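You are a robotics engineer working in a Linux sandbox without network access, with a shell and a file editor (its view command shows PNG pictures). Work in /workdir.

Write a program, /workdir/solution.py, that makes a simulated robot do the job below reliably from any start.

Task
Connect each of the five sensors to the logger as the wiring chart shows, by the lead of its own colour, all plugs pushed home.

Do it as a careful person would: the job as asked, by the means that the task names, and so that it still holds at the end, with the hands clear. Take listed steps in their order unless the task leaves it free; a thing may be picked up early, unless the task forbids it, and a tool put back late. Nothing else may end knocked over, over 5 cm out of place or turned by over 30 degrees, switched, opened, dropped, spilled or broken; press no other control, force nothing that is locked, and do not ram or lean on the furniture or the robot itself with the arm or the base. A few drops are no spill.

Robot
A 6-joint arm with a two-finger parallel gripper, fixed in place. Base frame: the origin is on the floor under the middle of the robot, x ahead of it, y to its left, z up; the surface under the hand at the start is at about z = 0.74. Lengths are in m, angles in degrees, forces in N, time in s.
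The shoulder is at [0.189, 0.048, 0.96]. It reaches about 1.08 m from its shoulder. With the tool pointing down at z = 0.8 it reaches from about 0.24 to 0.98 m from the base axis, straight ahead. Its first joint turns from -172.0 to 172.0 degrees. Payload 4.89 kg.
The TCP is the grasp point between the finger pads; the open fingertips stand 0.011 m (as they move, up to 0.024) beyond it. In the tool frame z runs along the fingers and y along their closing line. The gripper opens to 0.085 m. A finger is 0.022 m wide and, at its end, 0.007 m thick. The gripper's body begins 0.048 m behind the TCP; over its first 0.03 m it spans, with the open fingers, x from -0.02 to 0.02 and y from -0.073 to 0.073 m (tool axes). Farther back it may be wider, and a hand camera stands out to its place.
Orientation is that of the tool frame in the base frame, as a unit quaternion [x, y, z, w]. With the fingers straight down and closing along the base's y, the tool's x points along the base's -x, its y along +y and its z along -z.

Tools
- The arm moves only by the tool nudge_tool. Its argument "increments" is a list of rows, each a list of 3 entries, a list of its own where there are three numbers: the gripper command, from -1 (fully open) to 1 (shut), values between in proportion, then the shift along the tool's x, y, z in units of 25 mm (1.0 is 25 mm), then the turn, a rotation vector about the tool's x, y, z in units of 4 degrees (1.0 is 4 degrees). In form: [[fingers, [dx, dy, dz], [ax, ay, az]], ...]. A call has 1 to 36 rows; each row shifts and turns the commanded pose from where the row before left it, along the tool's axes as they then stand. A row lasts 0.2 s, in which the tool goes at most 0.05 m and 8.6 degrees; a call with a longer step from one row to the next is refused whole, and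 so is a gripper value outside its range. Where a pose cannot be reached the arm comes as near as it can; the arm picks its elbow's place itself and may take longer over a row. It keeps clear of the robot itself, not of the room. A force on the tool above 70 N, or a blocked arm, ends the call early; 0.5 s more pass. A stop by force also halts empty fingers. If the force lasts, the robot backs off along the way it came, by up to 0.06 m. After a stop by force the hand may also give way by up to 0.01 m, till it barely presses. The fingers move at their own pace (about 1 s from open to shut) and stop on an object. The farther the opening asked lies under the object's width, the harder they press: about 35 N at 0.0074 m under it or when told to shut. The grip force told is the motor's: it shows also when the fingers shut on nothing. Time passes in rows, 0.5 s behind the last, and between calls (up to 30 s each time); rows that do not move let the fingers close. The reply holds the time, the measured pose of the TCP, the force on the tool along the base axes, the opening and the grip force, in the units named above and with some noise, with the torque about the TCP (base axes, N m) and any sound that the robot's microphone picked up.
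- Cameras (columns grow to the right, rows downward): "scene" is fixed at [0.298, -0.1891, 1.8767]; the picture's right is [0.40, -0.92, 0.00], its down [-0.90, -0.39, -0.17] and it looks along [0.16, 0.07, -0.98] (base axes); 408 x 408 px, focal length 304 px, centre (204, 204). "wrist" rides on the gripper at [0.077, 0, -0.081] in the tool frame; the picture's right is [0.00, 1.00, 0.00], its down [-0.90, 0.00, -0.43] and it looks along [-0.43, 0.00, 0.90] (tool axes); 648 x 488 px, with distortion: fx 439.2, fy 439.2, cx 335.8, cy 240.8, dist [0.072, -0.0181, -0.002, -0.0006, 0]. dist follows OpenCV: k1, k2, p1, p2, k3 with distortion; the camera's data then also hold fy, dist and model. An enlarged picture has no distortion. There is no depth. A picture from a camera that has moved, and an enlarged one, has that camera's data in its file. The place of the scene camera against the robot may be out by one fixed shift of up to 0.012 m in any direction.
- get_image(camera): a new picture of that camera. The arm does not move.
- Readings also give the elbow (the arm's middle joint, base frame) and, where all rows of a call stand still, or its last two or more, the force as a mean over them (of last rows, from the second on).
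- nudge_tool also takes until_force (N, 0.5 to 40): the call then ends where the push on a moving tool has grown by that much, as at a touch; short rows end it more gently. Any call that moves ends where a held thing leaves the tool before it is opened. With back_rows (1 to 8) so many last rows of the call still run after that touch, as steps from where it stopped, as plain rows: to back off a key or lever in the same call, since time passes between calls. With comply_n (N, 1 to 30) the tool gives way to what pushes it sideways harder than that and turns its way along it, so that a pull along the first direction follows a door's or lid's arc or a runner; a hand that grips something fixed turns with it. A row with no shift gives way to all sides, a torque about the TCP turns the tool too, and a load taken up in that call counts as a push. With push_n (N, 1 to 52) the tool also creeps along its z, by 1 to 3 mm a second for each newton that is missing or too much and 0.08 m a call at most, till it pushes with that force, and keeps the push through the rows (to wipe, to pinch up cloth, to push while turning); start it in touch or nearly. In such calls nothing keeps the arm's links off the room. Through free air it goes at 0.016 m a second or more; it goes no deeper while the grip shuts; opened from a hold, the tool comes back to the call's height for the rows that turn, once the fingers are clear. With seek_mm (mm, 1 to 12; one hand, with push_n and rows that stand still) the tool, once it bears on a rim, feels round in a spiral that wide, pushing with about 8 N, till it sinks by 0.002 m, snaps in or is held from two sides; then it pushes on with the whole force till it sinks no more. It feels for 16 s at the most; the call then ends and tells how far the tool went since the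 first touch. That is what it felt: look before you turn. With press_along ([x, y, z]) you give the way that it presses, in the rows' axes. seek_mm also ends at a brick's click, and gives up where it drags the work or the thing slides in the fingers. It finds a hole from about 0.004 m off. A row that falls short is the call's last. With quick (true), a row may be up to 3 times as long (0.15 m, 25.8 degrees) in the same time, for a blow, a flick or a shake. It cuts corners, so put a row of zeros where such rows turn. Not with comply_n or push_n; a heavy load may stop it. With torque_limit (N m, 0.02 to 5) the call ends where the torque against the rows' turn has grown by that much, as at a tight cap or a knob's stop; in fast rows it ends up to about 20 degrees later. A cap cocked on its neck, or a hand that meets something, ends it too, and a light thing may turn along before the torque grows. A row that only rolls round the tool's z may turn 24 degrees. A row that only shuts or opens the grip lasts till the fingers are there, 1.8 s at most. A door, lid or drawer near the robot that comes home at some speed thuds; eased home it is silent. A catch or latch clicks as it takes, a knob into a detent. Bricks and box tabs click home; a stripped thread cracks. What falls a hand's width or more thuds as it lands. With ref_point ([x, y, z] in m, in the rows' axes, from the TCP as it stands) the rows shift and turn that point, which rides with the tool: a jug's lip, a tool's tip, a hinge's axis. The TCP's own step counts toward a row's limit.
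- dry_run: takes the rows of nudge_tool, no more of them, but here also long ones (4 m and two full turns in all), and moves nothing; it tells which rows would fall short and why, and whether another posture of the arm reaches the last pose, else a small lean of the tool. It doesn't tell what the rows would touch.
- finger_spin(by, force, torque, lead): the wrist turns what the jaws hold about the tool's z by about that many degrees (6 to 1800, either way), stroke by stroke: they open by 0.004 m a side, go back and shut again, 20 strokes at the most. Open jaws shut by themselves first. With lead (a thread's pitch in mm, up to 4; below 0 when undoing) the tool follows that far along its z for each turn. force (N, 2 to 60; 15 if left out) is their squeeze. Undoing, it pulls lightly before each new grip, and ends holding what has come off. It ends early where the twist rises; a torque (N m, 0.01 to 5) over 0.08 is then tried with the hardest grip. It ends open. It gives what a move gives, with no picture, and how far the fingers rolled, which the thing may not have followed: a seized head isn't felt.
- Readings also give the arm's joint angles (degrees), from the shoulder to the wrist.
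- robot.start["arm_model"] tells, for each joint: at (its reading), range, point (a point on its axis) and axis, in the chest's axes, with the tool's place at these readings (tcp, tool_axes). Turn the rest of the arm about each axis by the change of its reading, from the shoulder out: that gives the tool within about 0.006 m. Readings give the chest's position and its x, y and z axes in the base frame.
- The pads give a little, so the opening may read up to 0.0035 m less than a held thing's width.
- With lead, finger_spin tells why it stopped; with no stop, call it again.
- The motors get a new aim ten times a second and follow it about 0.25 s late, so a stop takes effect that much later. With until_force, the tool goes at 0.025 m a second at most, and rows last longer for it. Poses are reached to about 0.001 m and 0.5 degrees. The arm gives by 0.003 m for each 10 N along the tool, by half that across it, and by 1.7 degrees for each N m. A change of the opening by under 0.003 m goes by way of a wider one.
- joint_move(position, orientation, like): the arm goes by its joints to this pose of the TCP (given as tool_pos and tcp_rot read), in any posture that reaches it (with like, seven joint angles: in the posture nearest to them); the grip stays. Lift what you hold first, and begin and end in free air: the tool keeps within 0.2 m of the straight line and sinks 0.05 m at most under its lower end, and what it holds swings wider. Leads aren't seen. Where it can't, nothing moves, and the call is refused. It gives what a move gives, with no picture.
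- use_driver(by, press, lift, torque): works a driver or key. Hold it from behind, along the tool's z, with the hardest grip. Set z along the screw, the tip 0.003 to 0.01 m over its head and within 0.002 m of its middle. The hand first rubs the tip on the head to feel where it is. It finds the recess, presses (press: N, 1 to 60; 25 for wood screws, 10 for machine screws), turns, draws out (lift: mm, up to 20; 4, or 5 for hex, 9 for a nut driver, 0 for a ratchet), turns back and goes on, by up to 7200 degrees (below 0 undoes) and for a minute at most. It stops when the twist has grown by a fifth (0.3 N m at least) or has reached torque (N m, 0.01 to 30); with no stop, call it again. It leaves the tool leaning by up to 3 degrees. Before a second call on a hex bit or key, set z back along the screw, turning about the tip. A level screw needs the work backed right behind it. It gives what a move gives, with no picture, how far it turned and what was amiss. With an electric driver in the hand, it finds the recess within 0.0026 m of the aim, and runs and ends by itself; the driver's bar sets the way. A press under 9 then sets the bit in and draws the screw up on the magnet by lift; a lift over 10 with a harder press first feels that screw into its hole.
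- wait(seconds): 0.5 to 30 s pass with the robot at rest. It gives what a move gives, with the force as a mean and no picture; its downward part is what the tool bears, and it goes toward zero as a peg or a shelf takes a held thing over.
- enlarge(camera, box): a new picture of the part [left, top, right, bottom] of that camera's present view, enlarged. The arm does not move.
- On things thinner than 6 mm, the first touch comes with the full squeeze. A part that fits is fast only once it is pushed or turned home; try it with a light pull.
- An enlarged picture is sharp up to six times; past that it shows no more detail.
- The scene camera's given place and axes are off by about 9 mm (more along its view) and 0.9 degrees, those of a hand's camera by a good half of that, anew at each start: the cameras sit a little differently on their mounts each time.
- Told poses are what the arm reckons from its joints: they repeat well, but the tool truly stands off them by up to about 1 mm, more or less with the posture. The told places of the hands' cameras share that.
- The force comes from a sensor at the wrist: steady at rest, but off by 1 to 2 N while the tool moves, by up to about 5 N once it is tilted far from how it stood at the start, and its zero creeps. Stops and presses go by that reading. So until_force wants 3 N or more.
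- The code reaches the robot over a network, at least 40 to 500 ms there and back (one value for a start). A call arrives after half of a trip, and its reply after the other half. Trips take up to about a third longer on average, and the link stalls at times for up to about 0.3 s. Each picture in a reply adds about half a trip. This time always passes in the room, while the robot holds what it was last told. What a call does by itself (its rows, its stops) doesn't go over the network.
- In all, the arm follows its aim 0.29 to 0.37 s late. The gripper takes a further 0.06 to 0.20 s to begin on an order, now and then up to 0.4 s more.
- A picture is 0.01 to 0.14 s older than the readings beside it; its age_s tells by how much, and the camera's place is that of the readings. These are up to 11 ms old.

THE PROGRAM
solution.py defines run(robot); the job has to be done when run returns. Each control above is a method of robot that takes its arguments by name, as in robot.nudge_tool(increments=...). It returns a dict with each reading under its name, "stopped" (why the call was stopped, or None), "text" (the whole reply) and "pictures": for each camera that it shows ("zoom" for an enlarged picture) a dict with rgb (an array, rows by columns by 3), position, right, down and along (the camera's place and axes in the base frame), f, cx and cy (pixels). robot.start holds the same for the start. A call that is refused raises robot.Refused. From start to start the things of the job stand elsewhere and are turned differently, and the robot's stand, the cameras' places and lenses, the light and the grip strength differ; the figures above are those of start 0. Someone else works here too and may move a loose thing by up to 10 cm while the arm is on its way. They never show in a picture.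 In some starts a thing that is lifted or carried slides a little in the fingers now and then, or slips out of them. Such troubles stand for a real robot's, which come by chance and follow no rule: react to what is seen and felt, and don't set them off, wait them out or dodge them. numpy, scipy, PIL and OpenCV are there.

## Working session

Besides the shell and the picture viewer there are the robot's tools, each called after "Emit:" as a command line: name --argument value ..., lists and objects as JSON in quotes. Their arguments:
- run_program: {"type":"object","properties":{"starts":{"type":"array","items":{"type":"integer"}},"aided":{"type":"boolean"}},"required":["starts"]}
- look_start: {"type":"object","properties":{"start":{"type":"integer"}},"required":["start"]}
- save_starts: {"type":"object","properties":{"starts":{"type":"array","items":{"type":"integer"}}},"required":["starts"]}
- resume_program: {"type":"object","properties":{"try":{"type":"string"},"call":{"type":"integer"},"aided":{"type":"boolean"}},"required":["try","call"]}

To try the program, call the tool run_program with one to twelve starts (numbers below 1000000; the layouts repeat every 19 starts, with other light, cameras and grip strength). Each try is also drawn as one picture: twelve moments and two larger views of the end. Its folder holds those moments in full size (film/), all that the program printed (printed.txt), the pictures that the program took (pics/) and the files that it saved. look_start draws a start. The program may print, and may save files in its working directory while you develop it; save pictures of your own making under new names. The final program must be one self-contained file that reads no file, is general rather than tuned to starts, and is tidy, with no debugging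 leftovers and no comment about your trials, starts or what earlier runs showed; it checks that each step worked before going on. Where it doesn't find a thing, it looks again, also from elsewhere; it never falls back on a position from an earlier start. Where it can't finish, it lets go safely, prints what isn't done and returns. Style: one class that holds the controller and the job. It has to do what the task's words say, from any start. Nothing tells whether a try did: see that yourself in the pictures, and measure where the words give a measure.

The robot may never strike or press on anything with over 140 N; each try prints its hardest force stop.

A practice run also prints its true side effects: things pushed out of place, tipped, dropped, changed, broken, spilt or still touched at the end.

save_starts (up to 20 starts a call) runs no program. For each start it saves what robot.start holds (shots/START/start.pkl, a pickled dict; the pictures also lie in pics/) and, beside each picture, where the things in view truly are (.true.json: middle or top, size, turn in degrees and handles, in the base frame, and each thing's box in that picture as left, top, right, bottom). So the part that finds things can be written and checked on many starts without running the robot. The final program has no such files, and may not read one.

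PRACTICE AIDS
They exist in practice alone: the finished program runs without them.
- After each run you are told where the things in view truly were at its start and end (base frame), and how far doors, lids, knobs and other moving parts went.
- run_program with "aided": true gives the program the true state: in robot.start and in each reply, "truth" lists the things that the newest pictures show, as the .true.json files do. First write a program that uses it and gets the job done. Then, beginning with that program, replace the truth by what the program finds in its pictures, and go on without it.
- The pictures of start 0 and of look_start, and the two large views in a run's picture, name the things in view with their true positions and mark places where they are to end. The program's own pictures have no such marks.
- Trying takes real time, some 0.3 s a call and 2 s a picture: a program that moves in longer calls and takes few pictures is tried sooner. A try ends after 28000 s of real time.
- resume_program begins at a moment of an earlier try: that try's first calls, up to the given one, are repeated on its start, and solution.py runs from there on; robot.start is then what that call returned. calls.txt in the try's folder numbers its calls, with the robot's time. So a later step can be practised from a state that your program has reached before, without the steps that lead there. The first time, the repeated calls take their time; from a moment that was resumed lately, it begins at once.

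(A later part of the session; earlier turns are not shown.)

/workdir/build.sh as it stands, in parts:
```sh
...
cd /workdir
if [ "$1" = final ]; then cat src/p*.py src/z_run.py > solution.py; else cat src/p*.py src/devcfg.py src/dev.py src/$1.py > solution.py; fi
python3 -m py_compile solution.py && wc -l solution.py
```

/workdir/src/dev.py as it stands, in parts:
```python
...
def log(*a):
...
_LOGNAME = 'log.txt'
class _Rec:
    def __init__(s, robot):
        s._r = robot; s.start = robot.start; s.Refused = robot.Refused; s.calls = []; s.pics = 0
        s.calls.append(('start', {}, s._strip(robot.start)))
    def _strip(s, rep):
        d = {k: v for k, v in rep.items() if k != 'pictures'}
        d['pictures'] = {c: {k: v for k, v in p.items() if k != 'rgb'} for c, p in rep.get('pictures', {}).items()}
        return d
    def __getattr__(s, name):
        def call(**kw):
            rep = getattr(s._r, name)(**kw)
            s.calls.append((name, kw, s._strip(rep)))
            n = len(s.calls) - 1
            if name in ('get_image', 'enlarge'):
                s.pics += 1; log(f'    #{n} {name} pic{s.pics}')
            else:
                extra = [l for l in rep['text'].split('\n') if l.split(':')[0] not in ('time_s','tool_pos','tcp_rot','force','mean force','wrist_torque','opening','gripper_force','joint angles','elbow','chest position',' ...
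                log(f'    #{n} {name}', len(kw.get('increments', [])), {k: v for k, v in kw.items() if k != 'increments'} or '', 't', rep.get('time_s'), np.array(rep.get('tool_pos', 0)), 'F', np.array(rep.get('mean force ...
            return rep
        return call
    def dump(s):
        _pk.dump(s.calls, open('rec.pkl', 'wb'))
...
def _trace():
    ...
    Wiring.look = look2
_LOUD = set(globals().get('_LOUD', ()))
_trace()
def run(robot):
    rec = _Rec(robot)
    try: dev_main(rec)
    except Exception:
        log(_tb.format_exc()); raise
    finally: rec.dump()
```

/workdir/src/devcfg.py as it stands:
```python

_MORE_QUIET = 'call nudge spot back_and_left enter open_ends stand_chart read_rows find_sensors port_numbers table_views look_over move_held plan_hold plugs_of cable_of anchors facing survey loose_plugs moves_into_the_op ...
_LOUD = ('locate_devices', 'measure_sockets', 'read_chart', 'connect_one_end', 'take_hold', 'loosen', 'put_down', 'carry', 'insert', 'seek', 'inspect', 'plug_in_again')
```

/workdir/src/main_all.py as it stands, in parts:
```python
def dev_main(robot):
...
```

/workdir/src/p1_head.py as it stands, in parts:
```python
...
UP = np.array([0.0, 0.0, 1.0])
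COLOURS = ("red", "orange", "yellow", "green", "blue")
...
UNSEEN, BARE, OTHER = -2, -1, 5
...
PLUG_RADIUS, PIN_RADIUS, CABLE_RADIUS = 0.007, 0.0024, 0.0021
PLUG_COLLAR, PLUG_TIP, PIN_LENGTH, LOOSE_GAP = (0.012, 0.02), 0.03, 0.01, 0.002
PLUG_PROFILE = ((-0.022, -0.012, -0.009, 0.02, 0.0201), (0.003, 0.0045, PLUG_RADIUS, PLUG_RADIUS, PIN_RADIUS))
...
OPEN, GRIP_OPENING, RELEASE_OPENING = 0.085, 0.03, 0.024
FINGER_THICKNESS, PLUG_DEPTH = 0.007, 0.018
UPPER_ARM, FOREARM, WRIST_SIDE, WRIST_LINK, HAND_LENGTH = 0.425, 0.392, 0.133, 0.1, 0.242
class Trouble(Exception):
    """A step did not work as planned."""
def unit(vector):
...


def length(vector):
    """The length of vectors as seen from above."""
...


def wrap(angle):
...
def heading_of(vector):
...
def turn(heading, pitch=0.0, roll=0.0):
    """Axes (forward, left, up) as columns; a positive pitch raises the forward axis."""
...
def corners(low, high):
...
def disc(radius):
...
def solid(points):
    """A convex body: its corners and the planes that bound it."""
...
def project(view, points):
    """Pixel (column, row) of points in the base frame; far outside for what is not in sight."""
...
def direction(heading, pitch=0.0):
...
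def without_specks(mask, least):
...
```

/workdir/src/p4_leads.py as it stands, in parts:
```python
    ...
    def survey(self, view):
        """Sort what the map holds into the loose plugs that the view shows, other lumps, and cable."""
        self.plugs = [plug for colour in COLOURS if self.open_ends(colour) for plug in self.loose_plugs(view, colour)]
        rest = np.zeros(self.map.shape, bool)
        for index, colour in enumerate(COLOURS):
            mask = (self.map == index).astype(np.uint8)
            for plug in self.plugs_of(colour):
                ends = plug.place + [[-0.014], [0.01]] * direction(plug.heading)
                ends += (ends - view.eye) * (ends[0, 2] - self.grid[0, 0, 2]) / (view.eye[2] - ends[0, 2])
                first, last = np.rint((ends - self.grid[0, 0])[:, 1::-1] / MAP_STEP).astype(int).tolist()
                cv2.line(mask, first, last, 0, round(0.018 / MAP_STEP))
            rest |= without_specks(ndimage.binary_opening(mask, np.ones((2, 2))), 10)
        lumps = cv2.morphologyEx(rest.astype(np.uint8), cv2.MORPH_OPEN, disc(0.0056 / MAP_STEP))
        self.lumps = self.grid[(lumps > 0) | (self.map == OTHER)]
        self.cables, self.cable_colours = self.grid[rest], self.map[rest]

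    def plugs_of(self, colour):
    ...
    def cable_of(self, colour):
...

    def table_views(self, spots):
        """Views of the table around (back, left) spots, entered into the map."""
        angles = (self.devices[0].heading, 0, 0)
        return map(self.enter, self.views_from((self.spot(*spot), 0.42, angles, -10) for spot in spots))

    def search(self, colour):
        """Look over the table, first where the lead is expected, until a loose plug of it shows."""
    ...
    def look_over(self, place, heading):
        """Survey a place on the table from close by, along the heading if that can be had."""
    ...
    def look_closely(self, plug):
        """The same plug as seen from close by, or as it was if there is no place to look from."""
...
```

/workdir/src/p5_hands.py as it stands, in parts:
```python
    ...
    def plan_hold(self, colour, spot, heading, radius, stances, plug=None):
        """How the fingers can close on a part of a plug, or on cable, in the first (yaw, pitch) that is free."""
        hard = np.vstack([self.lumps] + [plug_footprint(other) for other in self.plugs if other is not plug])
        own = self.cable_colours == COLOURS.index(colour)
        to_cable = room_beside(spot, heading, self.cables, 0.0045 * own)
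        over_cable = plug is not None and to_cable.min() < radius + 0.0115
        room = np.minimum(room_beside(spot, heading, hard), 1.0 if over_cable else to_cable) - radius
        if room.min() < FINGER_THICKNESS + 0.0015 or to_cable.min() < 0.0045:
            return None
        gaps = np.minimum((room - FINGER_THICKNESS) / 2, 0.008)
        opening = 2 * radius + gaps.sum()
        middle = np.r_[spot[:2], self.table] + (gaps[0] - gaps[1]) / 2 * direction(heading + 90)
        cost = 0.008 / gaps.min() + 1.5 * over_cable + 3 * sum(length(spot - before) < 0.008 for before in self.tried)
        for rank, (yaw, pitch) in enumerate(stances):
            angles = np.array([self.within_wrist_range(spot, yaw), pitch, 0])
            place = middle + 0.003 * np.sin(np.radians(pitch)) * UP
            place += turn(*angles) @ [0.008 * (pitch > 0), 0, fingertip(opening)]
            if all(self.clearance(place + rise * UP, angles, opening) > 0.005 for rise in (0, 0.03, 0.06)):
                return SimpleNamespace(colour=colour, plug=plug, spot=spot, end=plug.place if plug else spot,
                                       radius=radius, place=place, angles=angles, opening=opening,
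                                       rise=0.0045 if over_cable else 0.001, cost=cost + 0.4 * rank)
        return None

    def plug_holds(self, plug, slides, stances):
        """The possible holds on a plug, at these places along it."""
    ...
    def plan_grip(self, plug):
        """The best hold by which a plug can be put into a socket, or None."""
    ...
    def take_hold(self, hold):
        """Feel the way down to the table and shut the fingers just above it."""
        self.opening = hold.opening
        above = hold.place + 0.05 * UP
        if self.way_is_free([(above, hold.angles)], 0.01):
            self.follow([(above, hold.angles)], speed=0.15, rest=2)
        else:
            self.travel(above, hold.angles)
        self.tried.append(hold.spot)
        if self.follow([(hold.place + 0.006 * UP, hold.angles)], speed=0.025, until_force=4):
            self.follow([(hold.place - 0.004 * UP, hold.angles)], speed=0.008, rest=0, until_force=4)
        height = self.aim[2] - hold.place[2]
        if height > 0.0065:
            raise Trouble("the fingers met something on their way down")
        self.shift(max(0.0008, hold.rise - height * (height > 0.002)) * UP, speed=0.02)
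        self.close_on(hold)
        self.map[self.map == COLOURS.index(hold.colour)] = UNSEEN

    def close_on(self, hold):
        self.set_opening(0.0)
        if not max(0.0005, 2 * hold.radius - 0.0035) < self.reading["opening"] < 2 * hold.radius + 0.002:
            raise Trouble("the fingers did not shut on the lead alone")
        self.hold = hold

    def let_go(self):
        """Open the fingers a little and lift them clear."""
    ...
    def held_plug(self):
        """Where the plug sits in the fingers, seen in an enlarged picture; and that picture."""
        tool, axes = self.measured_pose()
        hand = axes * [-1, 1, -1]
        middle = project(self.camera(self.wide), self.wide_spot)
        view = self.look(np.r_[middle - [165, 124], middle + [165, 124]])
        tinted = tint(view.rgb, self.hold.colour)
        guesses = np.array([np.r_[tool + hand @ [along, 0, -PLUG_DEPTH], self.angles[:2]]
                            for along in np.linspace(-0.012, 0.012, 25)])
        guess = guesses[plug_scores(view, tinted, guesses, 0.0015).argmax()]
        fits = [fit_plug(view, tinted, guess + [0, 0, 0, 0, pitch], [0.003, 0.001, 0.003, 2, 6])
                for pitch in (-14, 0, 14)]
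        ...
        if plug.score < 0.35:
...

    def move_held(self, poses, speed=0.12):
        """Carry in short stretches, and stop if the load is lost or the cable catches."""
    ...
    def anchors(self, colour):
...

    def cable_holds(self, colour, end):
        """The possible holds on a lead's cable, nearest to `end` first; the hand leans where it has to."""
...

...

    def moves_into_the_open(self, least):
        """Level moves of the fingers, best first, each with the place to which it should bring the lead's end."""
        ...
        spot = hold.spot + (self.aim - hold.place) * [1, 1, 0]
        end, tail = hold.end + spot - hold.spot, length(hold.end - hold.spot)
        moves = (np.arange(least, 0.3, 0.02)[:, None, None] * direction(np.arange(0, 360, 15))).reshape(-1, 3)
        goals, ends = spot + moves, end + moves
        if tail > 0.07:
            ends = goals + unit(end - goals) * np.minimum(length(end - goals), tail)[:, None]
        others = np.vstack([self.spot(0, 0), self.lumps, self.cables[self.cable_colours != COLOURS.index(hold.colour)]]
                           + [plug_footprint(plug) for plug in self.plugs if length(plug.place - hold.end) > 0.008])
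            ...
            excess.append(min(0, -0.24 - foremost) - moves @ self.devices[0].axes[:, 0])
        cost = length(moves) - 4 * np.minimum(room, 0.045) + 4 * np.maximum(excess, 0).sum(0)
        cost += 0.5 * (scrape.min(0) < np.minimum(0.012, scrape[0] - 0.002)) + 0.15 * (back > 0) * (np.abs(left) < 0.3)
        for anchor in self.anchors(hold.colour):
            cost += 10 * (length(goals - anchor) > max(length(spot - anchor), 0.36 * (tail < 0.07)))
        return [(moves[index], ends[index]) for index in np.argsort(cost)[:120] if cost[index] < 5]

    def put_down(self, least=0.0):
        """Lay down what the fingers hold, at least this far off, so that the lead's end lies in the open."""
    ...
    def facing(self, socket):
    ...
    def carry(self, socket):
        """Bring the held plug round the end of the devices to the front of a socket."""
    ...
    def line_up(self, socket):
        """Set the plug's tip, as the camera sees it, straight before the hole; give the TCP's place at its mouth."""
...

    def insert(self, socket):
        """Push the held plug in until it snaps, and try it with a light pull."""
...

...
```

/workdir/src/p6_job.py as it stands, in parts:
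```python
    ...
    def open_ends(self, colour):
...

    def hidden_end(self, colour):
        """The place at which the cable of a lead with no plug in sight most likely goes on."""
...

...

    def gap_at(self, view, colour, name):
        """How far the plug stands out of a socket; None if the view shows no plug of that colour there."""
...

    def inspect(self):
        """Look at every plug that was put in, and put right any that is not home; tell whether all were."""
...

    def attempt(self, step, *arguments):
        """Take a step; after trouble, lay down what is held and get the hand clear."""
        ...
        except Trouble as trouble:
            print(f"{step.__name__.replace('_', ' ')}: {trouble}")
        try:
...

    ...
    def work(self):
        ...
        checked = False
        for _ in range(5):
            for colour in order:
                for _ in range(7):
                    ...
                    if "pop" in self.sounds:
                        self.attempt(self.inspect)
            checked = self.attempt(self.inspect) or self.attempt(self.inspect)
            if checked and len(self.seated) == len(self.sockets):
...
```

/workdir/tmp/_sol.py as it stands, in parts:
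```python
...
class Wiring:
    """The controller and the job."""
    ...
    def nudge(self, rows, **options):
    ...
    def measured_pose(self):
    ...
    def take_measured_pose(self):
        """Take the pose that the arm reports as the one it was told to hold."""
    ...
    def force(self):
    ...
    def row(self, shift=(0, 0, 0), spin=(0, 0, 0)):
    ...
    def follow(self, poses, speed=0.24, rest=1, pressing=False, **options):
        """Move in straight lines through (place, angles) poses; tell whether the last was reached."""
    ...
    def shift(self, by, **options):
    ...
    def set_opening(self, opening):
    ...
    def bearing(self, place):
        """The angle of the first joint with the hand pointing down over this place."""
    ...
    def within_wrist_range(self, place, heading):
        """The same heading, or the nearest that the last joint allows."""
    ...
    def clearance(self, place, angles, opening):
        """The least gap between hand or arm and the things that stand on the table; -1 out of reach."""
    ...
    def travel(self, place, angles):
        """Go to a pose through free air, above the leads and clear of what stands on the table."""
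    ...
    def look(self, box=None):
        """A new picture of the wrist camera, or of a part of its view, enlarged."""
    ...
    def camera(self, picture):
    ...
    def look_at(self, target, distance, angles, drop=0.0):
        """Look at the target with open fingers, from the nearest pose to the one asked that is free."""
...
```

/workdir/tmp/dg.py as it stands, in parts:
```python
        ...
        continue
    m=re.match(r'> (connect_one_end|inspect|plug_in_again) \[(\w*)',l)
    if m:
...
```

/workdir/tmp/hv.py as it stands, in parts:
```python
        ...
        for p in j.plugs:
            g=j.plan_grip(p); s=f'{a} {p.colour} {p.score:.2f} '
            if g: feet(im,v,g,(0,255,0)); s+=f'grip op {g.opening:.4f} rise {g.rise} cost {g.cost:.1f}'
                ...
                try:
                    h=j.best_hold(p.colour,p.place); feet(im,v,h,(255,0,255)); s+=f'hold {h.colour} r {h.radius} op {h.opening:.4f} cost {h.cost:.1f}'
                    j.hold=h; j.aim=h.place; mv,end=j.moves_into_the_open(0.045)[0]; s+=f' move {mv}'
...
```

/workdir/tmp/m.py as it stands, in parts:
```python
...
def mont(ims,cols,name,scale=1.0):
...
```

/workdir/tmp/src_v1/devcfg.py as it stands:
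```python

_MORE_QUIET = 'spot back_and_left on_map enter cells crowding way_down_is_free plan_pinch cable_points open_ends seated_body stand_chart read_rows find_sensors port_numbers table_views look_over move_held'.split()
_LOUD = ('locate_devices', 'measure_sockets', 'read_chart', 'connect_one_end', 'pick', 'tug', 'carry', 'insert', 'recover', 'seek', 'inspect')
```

```bash
cd /workdir && python3 - <<'E'
p=open('src/p1_head.py').read()
p=p.replace("PLUG_COLLAR, PLUG_TIP, PIN_LENGTH, LOOSE_GAP = (0.012, 0.02), 0.03, 0.01, 0.002","PLUG_COLLAR, PLUG_TIP, PIN_LENGTH = (0.012, 0.02), 0.03, 0.01\nLEAD_REACH, TRACE_STEP, HOME_FORCE = 0.42, 0.008, 21.0")
open('src/p1_head.py','w').write(p)

p=open('src/p4_leads.py').read()
p=p.replace('''        rest = np.zeros(self.map.shape, bool)
        for index, colour in enumerate(COLOURS):
''','''        rest, layers = np.zeros(self.map.shape, bool), np.zeros(self.map.shape, np.uint8)
        for index, colour in enumerate(COLOURS):
''')
p=p.replace('''            rest |= without_specks(ndimage.binary_opening(mask, np.ones((2, 2))), 10)
''','''            mask = without_specks(ndimage.binary_opening(mask, np.ones((2, 2))), 10)
            rest |= mask
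            layers += cv2.dilate(mask.astype(np.uint8), disc(2))
''')
p=p.replace("self.lumps = self.grid[(lumps > 0) | (self.map == OTHER)]","self.lumps = self.grid[(lumps > 0) | rest & (layers > 1) | (self.map == OTHER)]")
p=p.replace('''    def table_views(self, spots):''','''    def trace(self, plug):
        """Points along the cable, one step apart, from a plug on for as far as the map shows it."""
        cable, bends = cKDTree(self.cable_of(plug.colour)[:, :2]), np.arange(-40, 41, 4)
        heading, missed = plug.heading + 180, 0
        points = [plug.place + step * TRACE_STEP * direction(heading) for step in range(4)]
        while missed < 5 and len(points) * TRACE_STEP < 0.33:
            rays = points[-1] + np.linspace(0.004, 0.016, 5)[:, None, None] * direction(heading + bends)
            support = cable.query_ball_point(rays[..., :2], 0.0022, return_length=True).sum(0) - 0.15 * np.abs(bends)
            missed = 0 if support.max() > 9 else missed + 1
            heading += 0 if missed else bends[support.argmax()]
            points.append(points[-1] + TRACE_STEP * direction(heading))
        return np.array(points[:len(points) - missed])

    def table_views(self, spots):''')
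open('src/p4_leads.py','w').write(p)

p=open('src/p5_hands.py').read()
p=p.replace("+ 3 * sum(length(spot - before) < 0.008 for before in self.tried)","+ 6 * sum(length(spot - before) < 0.008 for before in self.tried)")
p=p.replace('''end=plug.place if plug else spot,
                                       radius=radius,''','''end=plug.place if plug else spot,
                                       tail=0.0, radius=radius,''')
p=p.replace('''        middle = project(self.camera(self.wide), self.wide_spot)
        view = self.look(np.r_[middle - [165, 124], middle + [165, 124]])
''','''        size = np.array(self.wide["rgb"].shape[1::-1])
        middle = np.clip(project(self.camera(self.wide), self.wide_spot), size / 4, size * 3 / 4)
        view = self.look(np.r_[middle - size / 4, middle + size / 4])
''')
a=p.index("    def cable_holds"); b=p.index("    def moves_into_the_open")
p=p[:a]+'''    def cable_holds(self, plug):
        """The possible holds on a plug's cable; the hand leans where it could not reach otherwise."""
        cable, path, spots = self.cable_of(plug.colour), self.trace(plug), []
        for spot in cable[np.argsort(length(cable - plug.place))]:
            if any(length(spot - before) < TRACE_STEP for before in spots):
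                continue
            spots.append(spot)
            piece = cable[length(cable - spot) < 0.008]
            for _ in range(2):
                spot = piece.mean(0)
                heading = heading_of(np.linalg.svd(piece - spot, full_matrices=False)[2][0])
                piece = cable[np.all(np.abs((cable - spot) @ turn(heading)) < [0.012, 0.0045, 1], 1)]
                if len(piece) < 30:
                    break
            off_path = length(path - spot)
            tail = off_path.argmin() * TRACE_STEP if off_path.min() < 0.007 else LEAD_REACH
            if len(piece) < 30 or any(tail + length(spot - anchor) > 0.3 and length(spot - anchor) < 0.14
                                      for anchor in self.anchors(plug.colour)):
                continue
            outward = heading_of(spot - self.shoulder)
            along = outward + (heading - outward + 90) % 180 - 90
            leaning = along + np.clip(outward - along, -35, 35)
            stances = ((along, 0), (along + 180, 0), (leaning, 14), (leaning, 28))
            hold = self.plan_hold(plug.colour, spot, along, CABLE_RADIUS, stances)
            if hold:
                hold.end, hold.tail = plug.place, tail
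                hold.cost += 1 + 25 * min(tail, length(spot - plug.place) + 0.2)
                yield hold

    def best_hold(self, target, near=None):
        """The best hold by which to move a plug, or else another that lies in its way."""
        holds = list(self.cable_holds(target))
        upright = (self.within_wrist_range(target.place, target.heading), 0, 0)
        in_reach = self.clearance(target.place + PLUG_DEPTH * UP, upright, GRIP_OPENING) > 0.005
        for plug in self.plugs:
            apart = length(plug.place - target.place)
            if apart < (0.045 if in_reach else 0.008):
                stances = sorted(((plug.heading + flip, 0) for flip in (0, 180)),
                                 key=lambda stance: abs(wrap(stance[0] - self.bearing(plug.place))))
                for hold in self.plug_holds(plug, (0, -0.008, 0.008, 0.015, 0.021, 0.026, 0.034), stances):
                    hold.cost += apart > 0.008
                    holds.append(hold)
        holds = [hold for hold in holds if near is None or length(hold.spot - near) < 0.05]
        if not holds:
            raise Trouble("the lead cannot be got at")
        return min(holds, key=lambda hold: hold.cost)

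    def loosen(self, plug):
        """Draw into the open a plug that cannot be taken where it lies."""
        self.tugs[plug.colour] += 1
        hold = self.best_hold(plug)
        self.look_over(hold.spot, hold.angles[0])
        try:
            hold = self.best_hold(plug, hold.spot)
        except Trouble:
            self.tried.append(hold.spot)
            raise
        self.take_hold(hold)
        self.put_down(min(0.035 + 0.01 * self.tugs[plug.colour], 0.09))

'''+p[b:]
p=p.replace('''        end, tail = hold.end + spot - hold.spot, length(hold.end - hold.spot)
''','''        end = hold.end + spot - hold.spot
''')
p=p.replace('''        if tail > 0.07:
            ends = goals + unit(end - goals) * np.minimum(length(end - goals), tail)[:, None]
''','''        if hold.tail > 0.075:
            ends = goals + unit(end - goals) * np.minimum(length(end - goals), length(end - spot))[:, None]
''')
p=p.replace("        cost = length(moves) - 4 * np.minimum(room, 0.045) + 4 * np.maximum(excess, 0).sum(0)\n","        cost = length(moves) - 4 * np.minimum(room, 0.05) + 4 * np.maximum(excess + [0.035 - room], 0).sum(0)\n")
p=p.replace("0.36 * (tail < 0.07)))","LEAD_REACH - hold.tail))")
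a=p.index("    def insert(self")
p=p[:a]+'''    def press(self, inward, calm, force, way):
        """Go along a socket's axis, in or out by `way` at the most, until the hand pushes with this force."""
        start = self.measured_pose()[0]
        for _ in range(8):
            missing = force - (calm - self.force()) @ inward
            if (self.measured_pose()[0] - start) @ inward / way > 1:
                break
            if missing * np.sign(way) < 1.5:
                return True
            self.shift(np.clip(GIVE * missing, -0.008, 0.005) * inward, speed=0.02, rest=2, pressing=True)
        return False

    def ease_off(self, inward):
        self.shift(((self.measured_pose()[0] - self.aim) @ inward + 0.0007) * inward, speed=0.02, pressing=True)

    def seek(self, inward):
        """Let the arm feel round for the hole that the tip has missed."""
        self.take_measured_pose()
        self.nudge([self.row()] * 2, push_n=16, seek_mm=5, press_along=(inward @ self.aim_axes).tolist())
        self.take_measured_pose()
        self.aim = self.aim + GIVE * np.linalg.norm(self.force()) * inward

    def insert(self, socket):
        """Push the held plug in until it snaps, try it with a light pull and push it fully home."""
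        inward = socket.axes[:, 0]
        mouth = self.line_up(socket)
        calm, mark = self.force(), len(self.sounds)

        def go(depth):
            self.shift((depth - (self.aim - mouth) @ inward) * inward, speed=0.02, rest=2, pressing=True)

        go(0.005)
        if (calm - self.force()) @ inward > 9 and "snap" not in self.sounds[mark:]:
            self.seek(inward)
        go(PIN_LENGTH + 0.006)
        if "snap" not in self.sounds[mark:]:
            self.press(inward, calm, HOME_FORCE + 3, 0.007)
        home = "snap" in self.sounds[mark:] and self.press(inward, calm, -5, -0.0035) \\
            and self.press(inward, calm, HOME_FORCE, 0.007) and "pop" not in self.sounds[mark:]
        if home:
            self.ease_off(inward)
        else:
            go(-0.016)
        self.sounds = self.sounds[:mark]
        return home

    def plug_in(self, name):
        """Put the plug that is held before a socket into it, and let go."""
        socket = self.sockets[name]
        if not any(self.insert(socket) for _ in range(3)):
            raise Trouble("the plug would not go in")
        self.let_go()
        self.seated[name] = solid(socket.place + corners((-0.046, -0.008, -0.008), (0, 0.008, 0.008)) @ socket.axes.T)

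    def push_home(self, name, gap):
        """Take a plug that stands out of its socket by `gap` and push it in."""
        socket = self.sockets[name]
        place, angles = socket.place + socket.axes @ [-PLUG_COLLAR[1] - gap, 0, PLUG_DEPTH], self.facing(socket)
        self.opening = RELEASE_OPENING
        self.travel(place + 0.06 * UP, angles)
        if not self.follow([(place, angles)], speed=0.025, rest=2, until_force=4):
            raise Trouble("the fingers met something on their way down")
        calm = self.force()
        self.close_on(PLUG_RADIUS)
        self.press(socket.axes[:, 0], calm, HOME_FORCE, gap + 0.004)
        self.ease_off(socket.axes[:, 0])
        self.let_go()
'''
p=p.replace('''        self.close_on(hold)
        self.map[''','''        self.close_on(hold.radius)
        self.hold = hold
        self.map[''')
p=p.replace('''    def close_on(self, hold):
        self.set_opening(0.0)
        if not max(0.0005, 2 * hold.radius - 0.0035) < self.reading["opening"] < 2 * hold.radius + 0.002:
            raise Trouble("the fingers did not shut on the lead alone")
        self.hold = hold
''','''    def close_on(self, radius):
        self.set_opening(0.0)
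        if not max(0.0005, 2 * radius - 0.0035) < self.reading["opening"] < 2 * radius + 0.002:
            raise Trouble("the fingers did not shut on the lead alone")
''')
open('src/p5_hands.py','w').write(p)
p=open('src/p1_head.py').read()
p=p.replace("FINGER_THICKNESS, PLUG_DEPTH = 0.007, 0.018","FINGER_THICKNESS, PLUG_DEPTH, GIVE = 0.007, 0.018, 0.00029")
open('src/p1_head.py','w').write(p)

p=open('src/p6_job.py').read()
a=p.index("    def hidden_end"); b=p.index("    def gap_at")
p=p[:a]+'''    def hidden_plug(self, colour):
        """A stand-in for a plug that is out of sight, at the place where its cable most likely goes on."""
        cable = self.cable_of(colour)
        if not len(cable):
            raise Trouble("the lead was not found")
        end = cable[length(cable - (self.anchors(colour) or [cable.mean(0)])[0]).argmax()]
        heading = heading_of(end - cable[length(cable - end) < 0.03].mean(0))
        return SimpleNamespace(colour=colour, place=end, heading=heading)

    def nearest_socket(self, plug):
        return min(self.open_ends(plug.colour), key=lambda name: length(self.sockets[name].place - plug.place))

    def effort(self, plug):
        """How hard a plug is to put in. The one on the socket's side is easier: its fellow trails in the open."""
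        grip, socket = self.plan_grip(plug), self.sockets[self.nearest_socket(plug)]
        return (grip.cost if grip else 12) + np.abs((plug.place - socket.place) @ socket.axes) @ [5, 50, 0]

    def connect_one_end(self, colour):
        """Find a loose plug of the lead and put it into the nearer of the lead's open sockets."""
        plugs = self.search(colour)
        plug = self.look_closely(min(plugs, key=self.effort)) if plugs else self.hidden_plug(colour)
        others = [other for other in self.plugs_of(colour) if other is not plug and self.plan_grip(other)]
        if others and not self.plan_grip(plug):
            plug = self.look_closely(others[0])
        self.expected[colour] = plug.place
        grip = self.plan_grip(plug) if plugs else None
        if grip is None:
            self.loosen(plug)
            return
        self.take_hold(grip)
        self.move_held([(self.aim + 0.04 * UP, self.angles)], speed=0.08)
        self.held_plug()
        name = self.nearest_socket(plug)
        socket = self.sockets[name]
        self.carry(socket)
        self.plug_in(name)
        self.expected[colour] = (plug.place + socket.place - 0.1 * socket.axes[:, 0]) / 2

'''+p[b:]
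a=p.index("    def inspect"); b=p.index("    def attempt")
p=p[:a]+'''    def measure_gaps(self):
        """How far each plug stands out, as against the others. One that has come out counts as loose again."""
        gaps = {}
        for device, names in zip(self.devices, (COLOURS, [self.ports[colour] for colour in COLOURS])):
            unseen = {name: colour for name, colour in zip(names, COLOURS) if name in self.seated}
            for yaw in (0, 25, -25):
                if unseen:
                    middle = np.mean([self.sockets[name].place for name in unseen], 0) - 0.02 * device.axes[:, 0]
                    view = self.look_at(middle, 0.22, (device.heading + yaw, 0, 0), -6)
                    gaps.update({name: self.gap_at(view, colour, name) for name, colour in unseen.items()})
                    unseen = {name: colour for name, colour in unseen.items() if gaps[name] is None}
            for name, colour in unseen.items():
                del self.seated[name], gaps[name]
                self.expected[colour] = self.sockets[name].place - 0.1 * device.axes[:, 0]
        level = min(np.median([-0.0005, *gaps.values()]), 0.0005)
        return {name: gap - level for name, gap in gaps.items()}

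    def inspect(self):
        """Look at every plug that was put in and push home any that stands out; tell whether none is left so."""
        pushed = set()
        for _ in range(4):
            self.sounds = ""
            gaps = self.measure_gaps()
            proud = [name for name, gap in gaps.items() if gap > (0.002 if name in pushed else 0.0008)]
            if not proud:
                return True
            for name in proud:
                if self.attempt(self.push_home, name, gaps[name]):
                    pushed.add(name)
        return False

'''+p[b:]
p=p.replace("        for _ in range(5):\n            for colour in order:","        for _ in range(4):\n            for colour in order:")
p=p.replace("self.attempt(self.inspect) or self.attempt(self.inspect)","self.attempt(self.inspect)")
p=p.replace('''print(f"{step.__name__.replace('_', ' ')}: {trouble}")''','''print(f"Trouble: {trouble}.")''')
open('src/p6_job.py','w').write(p)
p=open('src/p5_hands.py').read()
p=p.replace('''        self.press(socket.axes[:, 0], calm, HOME_FORCE, gap + 0.004)
        self.ease_off(socket.axes[:, 0])
        self.let_go()
''','''        firm = self.press(socket.axes[:, 0], calm, HOME_FORCE, gap + 0.004)
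        self.ease_off(socket.axes[:, 0])
        self.let_go()
        return firm
''')
p=p.replace("by `gap` and push it in.","by `gap` and push it in; tell whether it came to a stop.")
open('src/p5_hands.py','w').write(p)
p=open('src/dev.py').read()
p=p.replace("            n = len(s.calls) - 1\n","            n = len(s.calls) - 1\n            if rep.get('time_s', 0) > _MAXT: raise _Cap('cap')\n")
p=p.replace("class _Rec:","_MAXT = 1400\nclass _Cap(Exception): pass\nclass _Rec:")
p=p.replace("    try: dev_main(rec)\n","    try: dev_main(rec)\n    except _Cap: import builtins; builtins.print('CAPPED')\n")
p=p.replace("_LOUD = set(globals().get('_LOUD', ()))\n_trace()","""_LOUD = set(globals().get('_LOUD', ()))
_trace()
_mh = Wiring.move_held
def _mh2(self, poses, speed=0.12):
    if len(poses) == 3 and speed == 0.08: log('MOVE', '(%.3f,%.3f)' % tuple((poses[1][0] - poses[0][0])[:2]))
    return _mh(self, poses, speed)
Wiring.move_held = _mh2""")
open('src/dev.py','w').write(p)
p=open('src/devcfg.py').read()
p=p.replace("plug_in'.split()","plug_in trace nearest_socket effort ease_off measure_gaps'.split()").replace("'plug_in_again'","'push_home'")
open('src/devcfg.py','w').write(p)
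p=open('tmp/dg.py').read()
p=p.replace("|plug_in_again","|push_home")
open('tmp/dg.py','w').write(p)
p=open('tmp/hv.py').read()
p=p.replace("j.best_hold(p.colour,p.place)","j.best_hold(p)").replace("            g=j.plan_grip(p);","            cv2.polylines(im,[m.project(v,j.trace(p)*[1,1,0]+[0,0,j.table+.003]).astype(np.int32)],False,(0,0,0),1)\n            g=j.plan_grip(p);")
open('tmp/hv.py','w').write(p)
E
./build.sh main_all; cd tmp; python3 hv.py 013_start10 20 21 25; cp m.jpg a.jpg; python3 hv.py 013_start0 20 58 79; python3 -c "
import cv2,numpy as np
from m import mont
mont([cv2.imread('a.jpg'),cv2.imread('m.jpg')],1,'m.jpg',0.75)"
```

```text
1496 solution.py
20 red 0.91 the lead cannot be got at
20 yellow 0.88 grip op 0.0300 rise 0.001 cost 1.4
20 yellow 0.88 grip op 0.0300 rise 0.001 cost 1.4
21 red 0.92 the lead cannot be got at
25 red 0.87 hold red r 0.0021 op 0.0170 cost 4.7 move [-0.0324 -0.1207  0.    ]
25 yellow 0.64 grip op 0.0300 rise 0.001 cost 2.1
survey s 0.64
20 orange 0.90 hold orange r 0.0024 op 0.0208 cost 3.8 move [0.0318 0.0318 0.    ]
20 green 0.91 hold green r 0.0021 op 0.0202 cost 3.2 move [-0.0435 -0.0116  0.    ]
20 blue 0.86 grip op 0.0300 rise 0.0045 cost 2.9
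58 orange 0.81 hold orange r 0.0021 op 0.0202 cost 4.0 move [ 0.0525 -0.0909  0.    ]
58 orange 0.73 hold orange r 0.0021 op 0.0194 cost 4.1 move [-0.    -0.085  0.   ]
58 green 0.77 hold green r 0.0021 op 0.0167 cost 5.8 move [-0.1025  0.1025  0.    ]
79 orange 0.82 hold orange r 0.0021 op 0.0176 cost 4.1 move [-0.    -0.085  0.   ]
79 orange 0.80 hold orange r 0.0021 op 0.0169 cost 4.3 move [-0.0168 -0.0628  0.    ]
survey s 0.64
```

View /workdir/tmp/m.jpg

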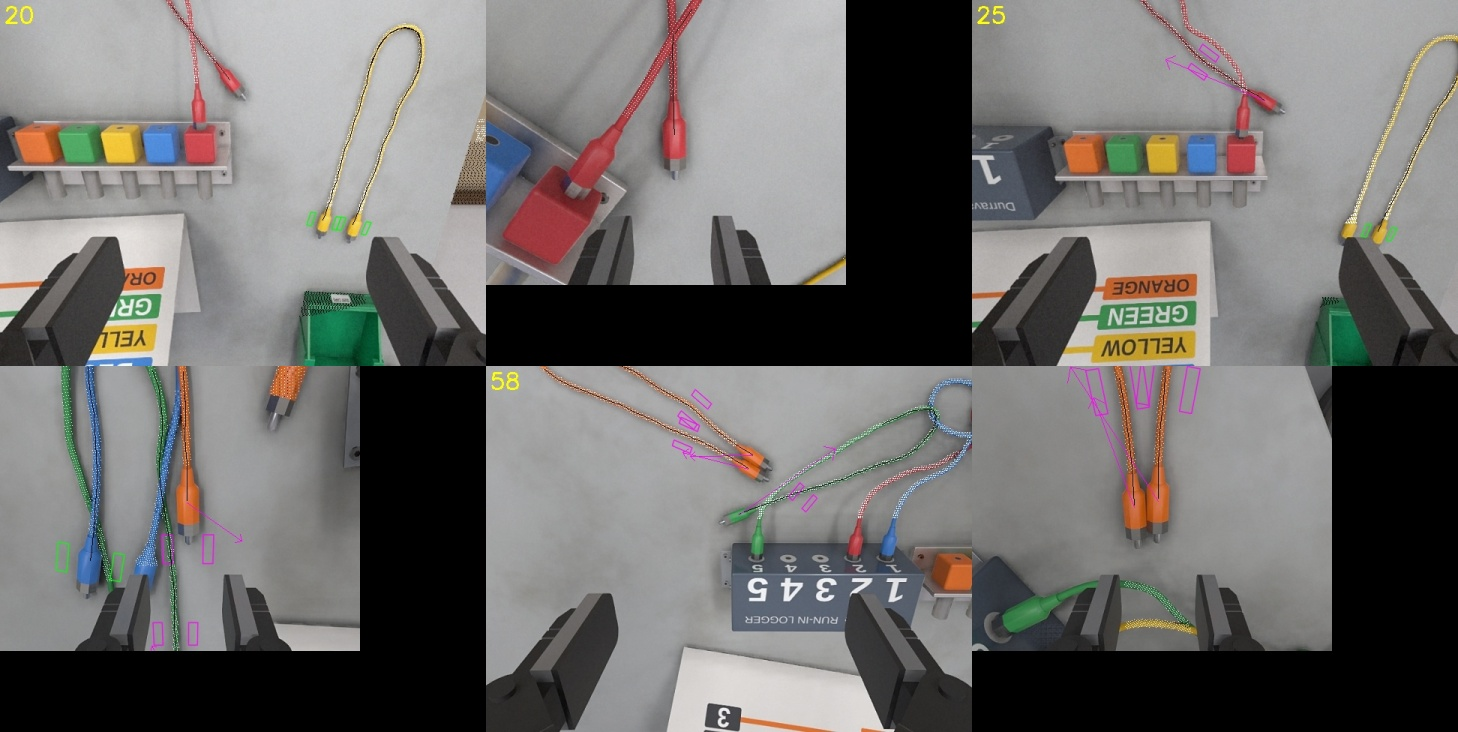

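```bash
cd /workdir && ls && wc -l src/*.py && cat build.sh
```

```text
__pycache__
build.sh
pics
runs
shots
solution.py
src
start0
tmp
   79 src/dev.py
    3 src/devcfg.py
   14 src/main_all.py
   40 src/main_ins.py
    8 src/main_setup.py
   15 src/main_survey.py
  284 src/p1_head.py
  247 src/p2_ctrl.py
  253 src/p3_setup.py
  163 src/p4_leads.py
  323 src/p5_hands.py
  130 src/p6_job.py
    5 src/z_run.py
 1564 total
#!/bin/bash
# build.sh main_xxx  -> dev build ; build.sh final -> clean file
cd /workdir
if [ "$1" = final ]; then cat src/p*.py src/z_run.py > solution.py; else cat src/p*.py src/devcfg.py src/dev.py src/$1.py > solution.py; fi
python3 -m py_compile solution.py && wc -l solution.py
```

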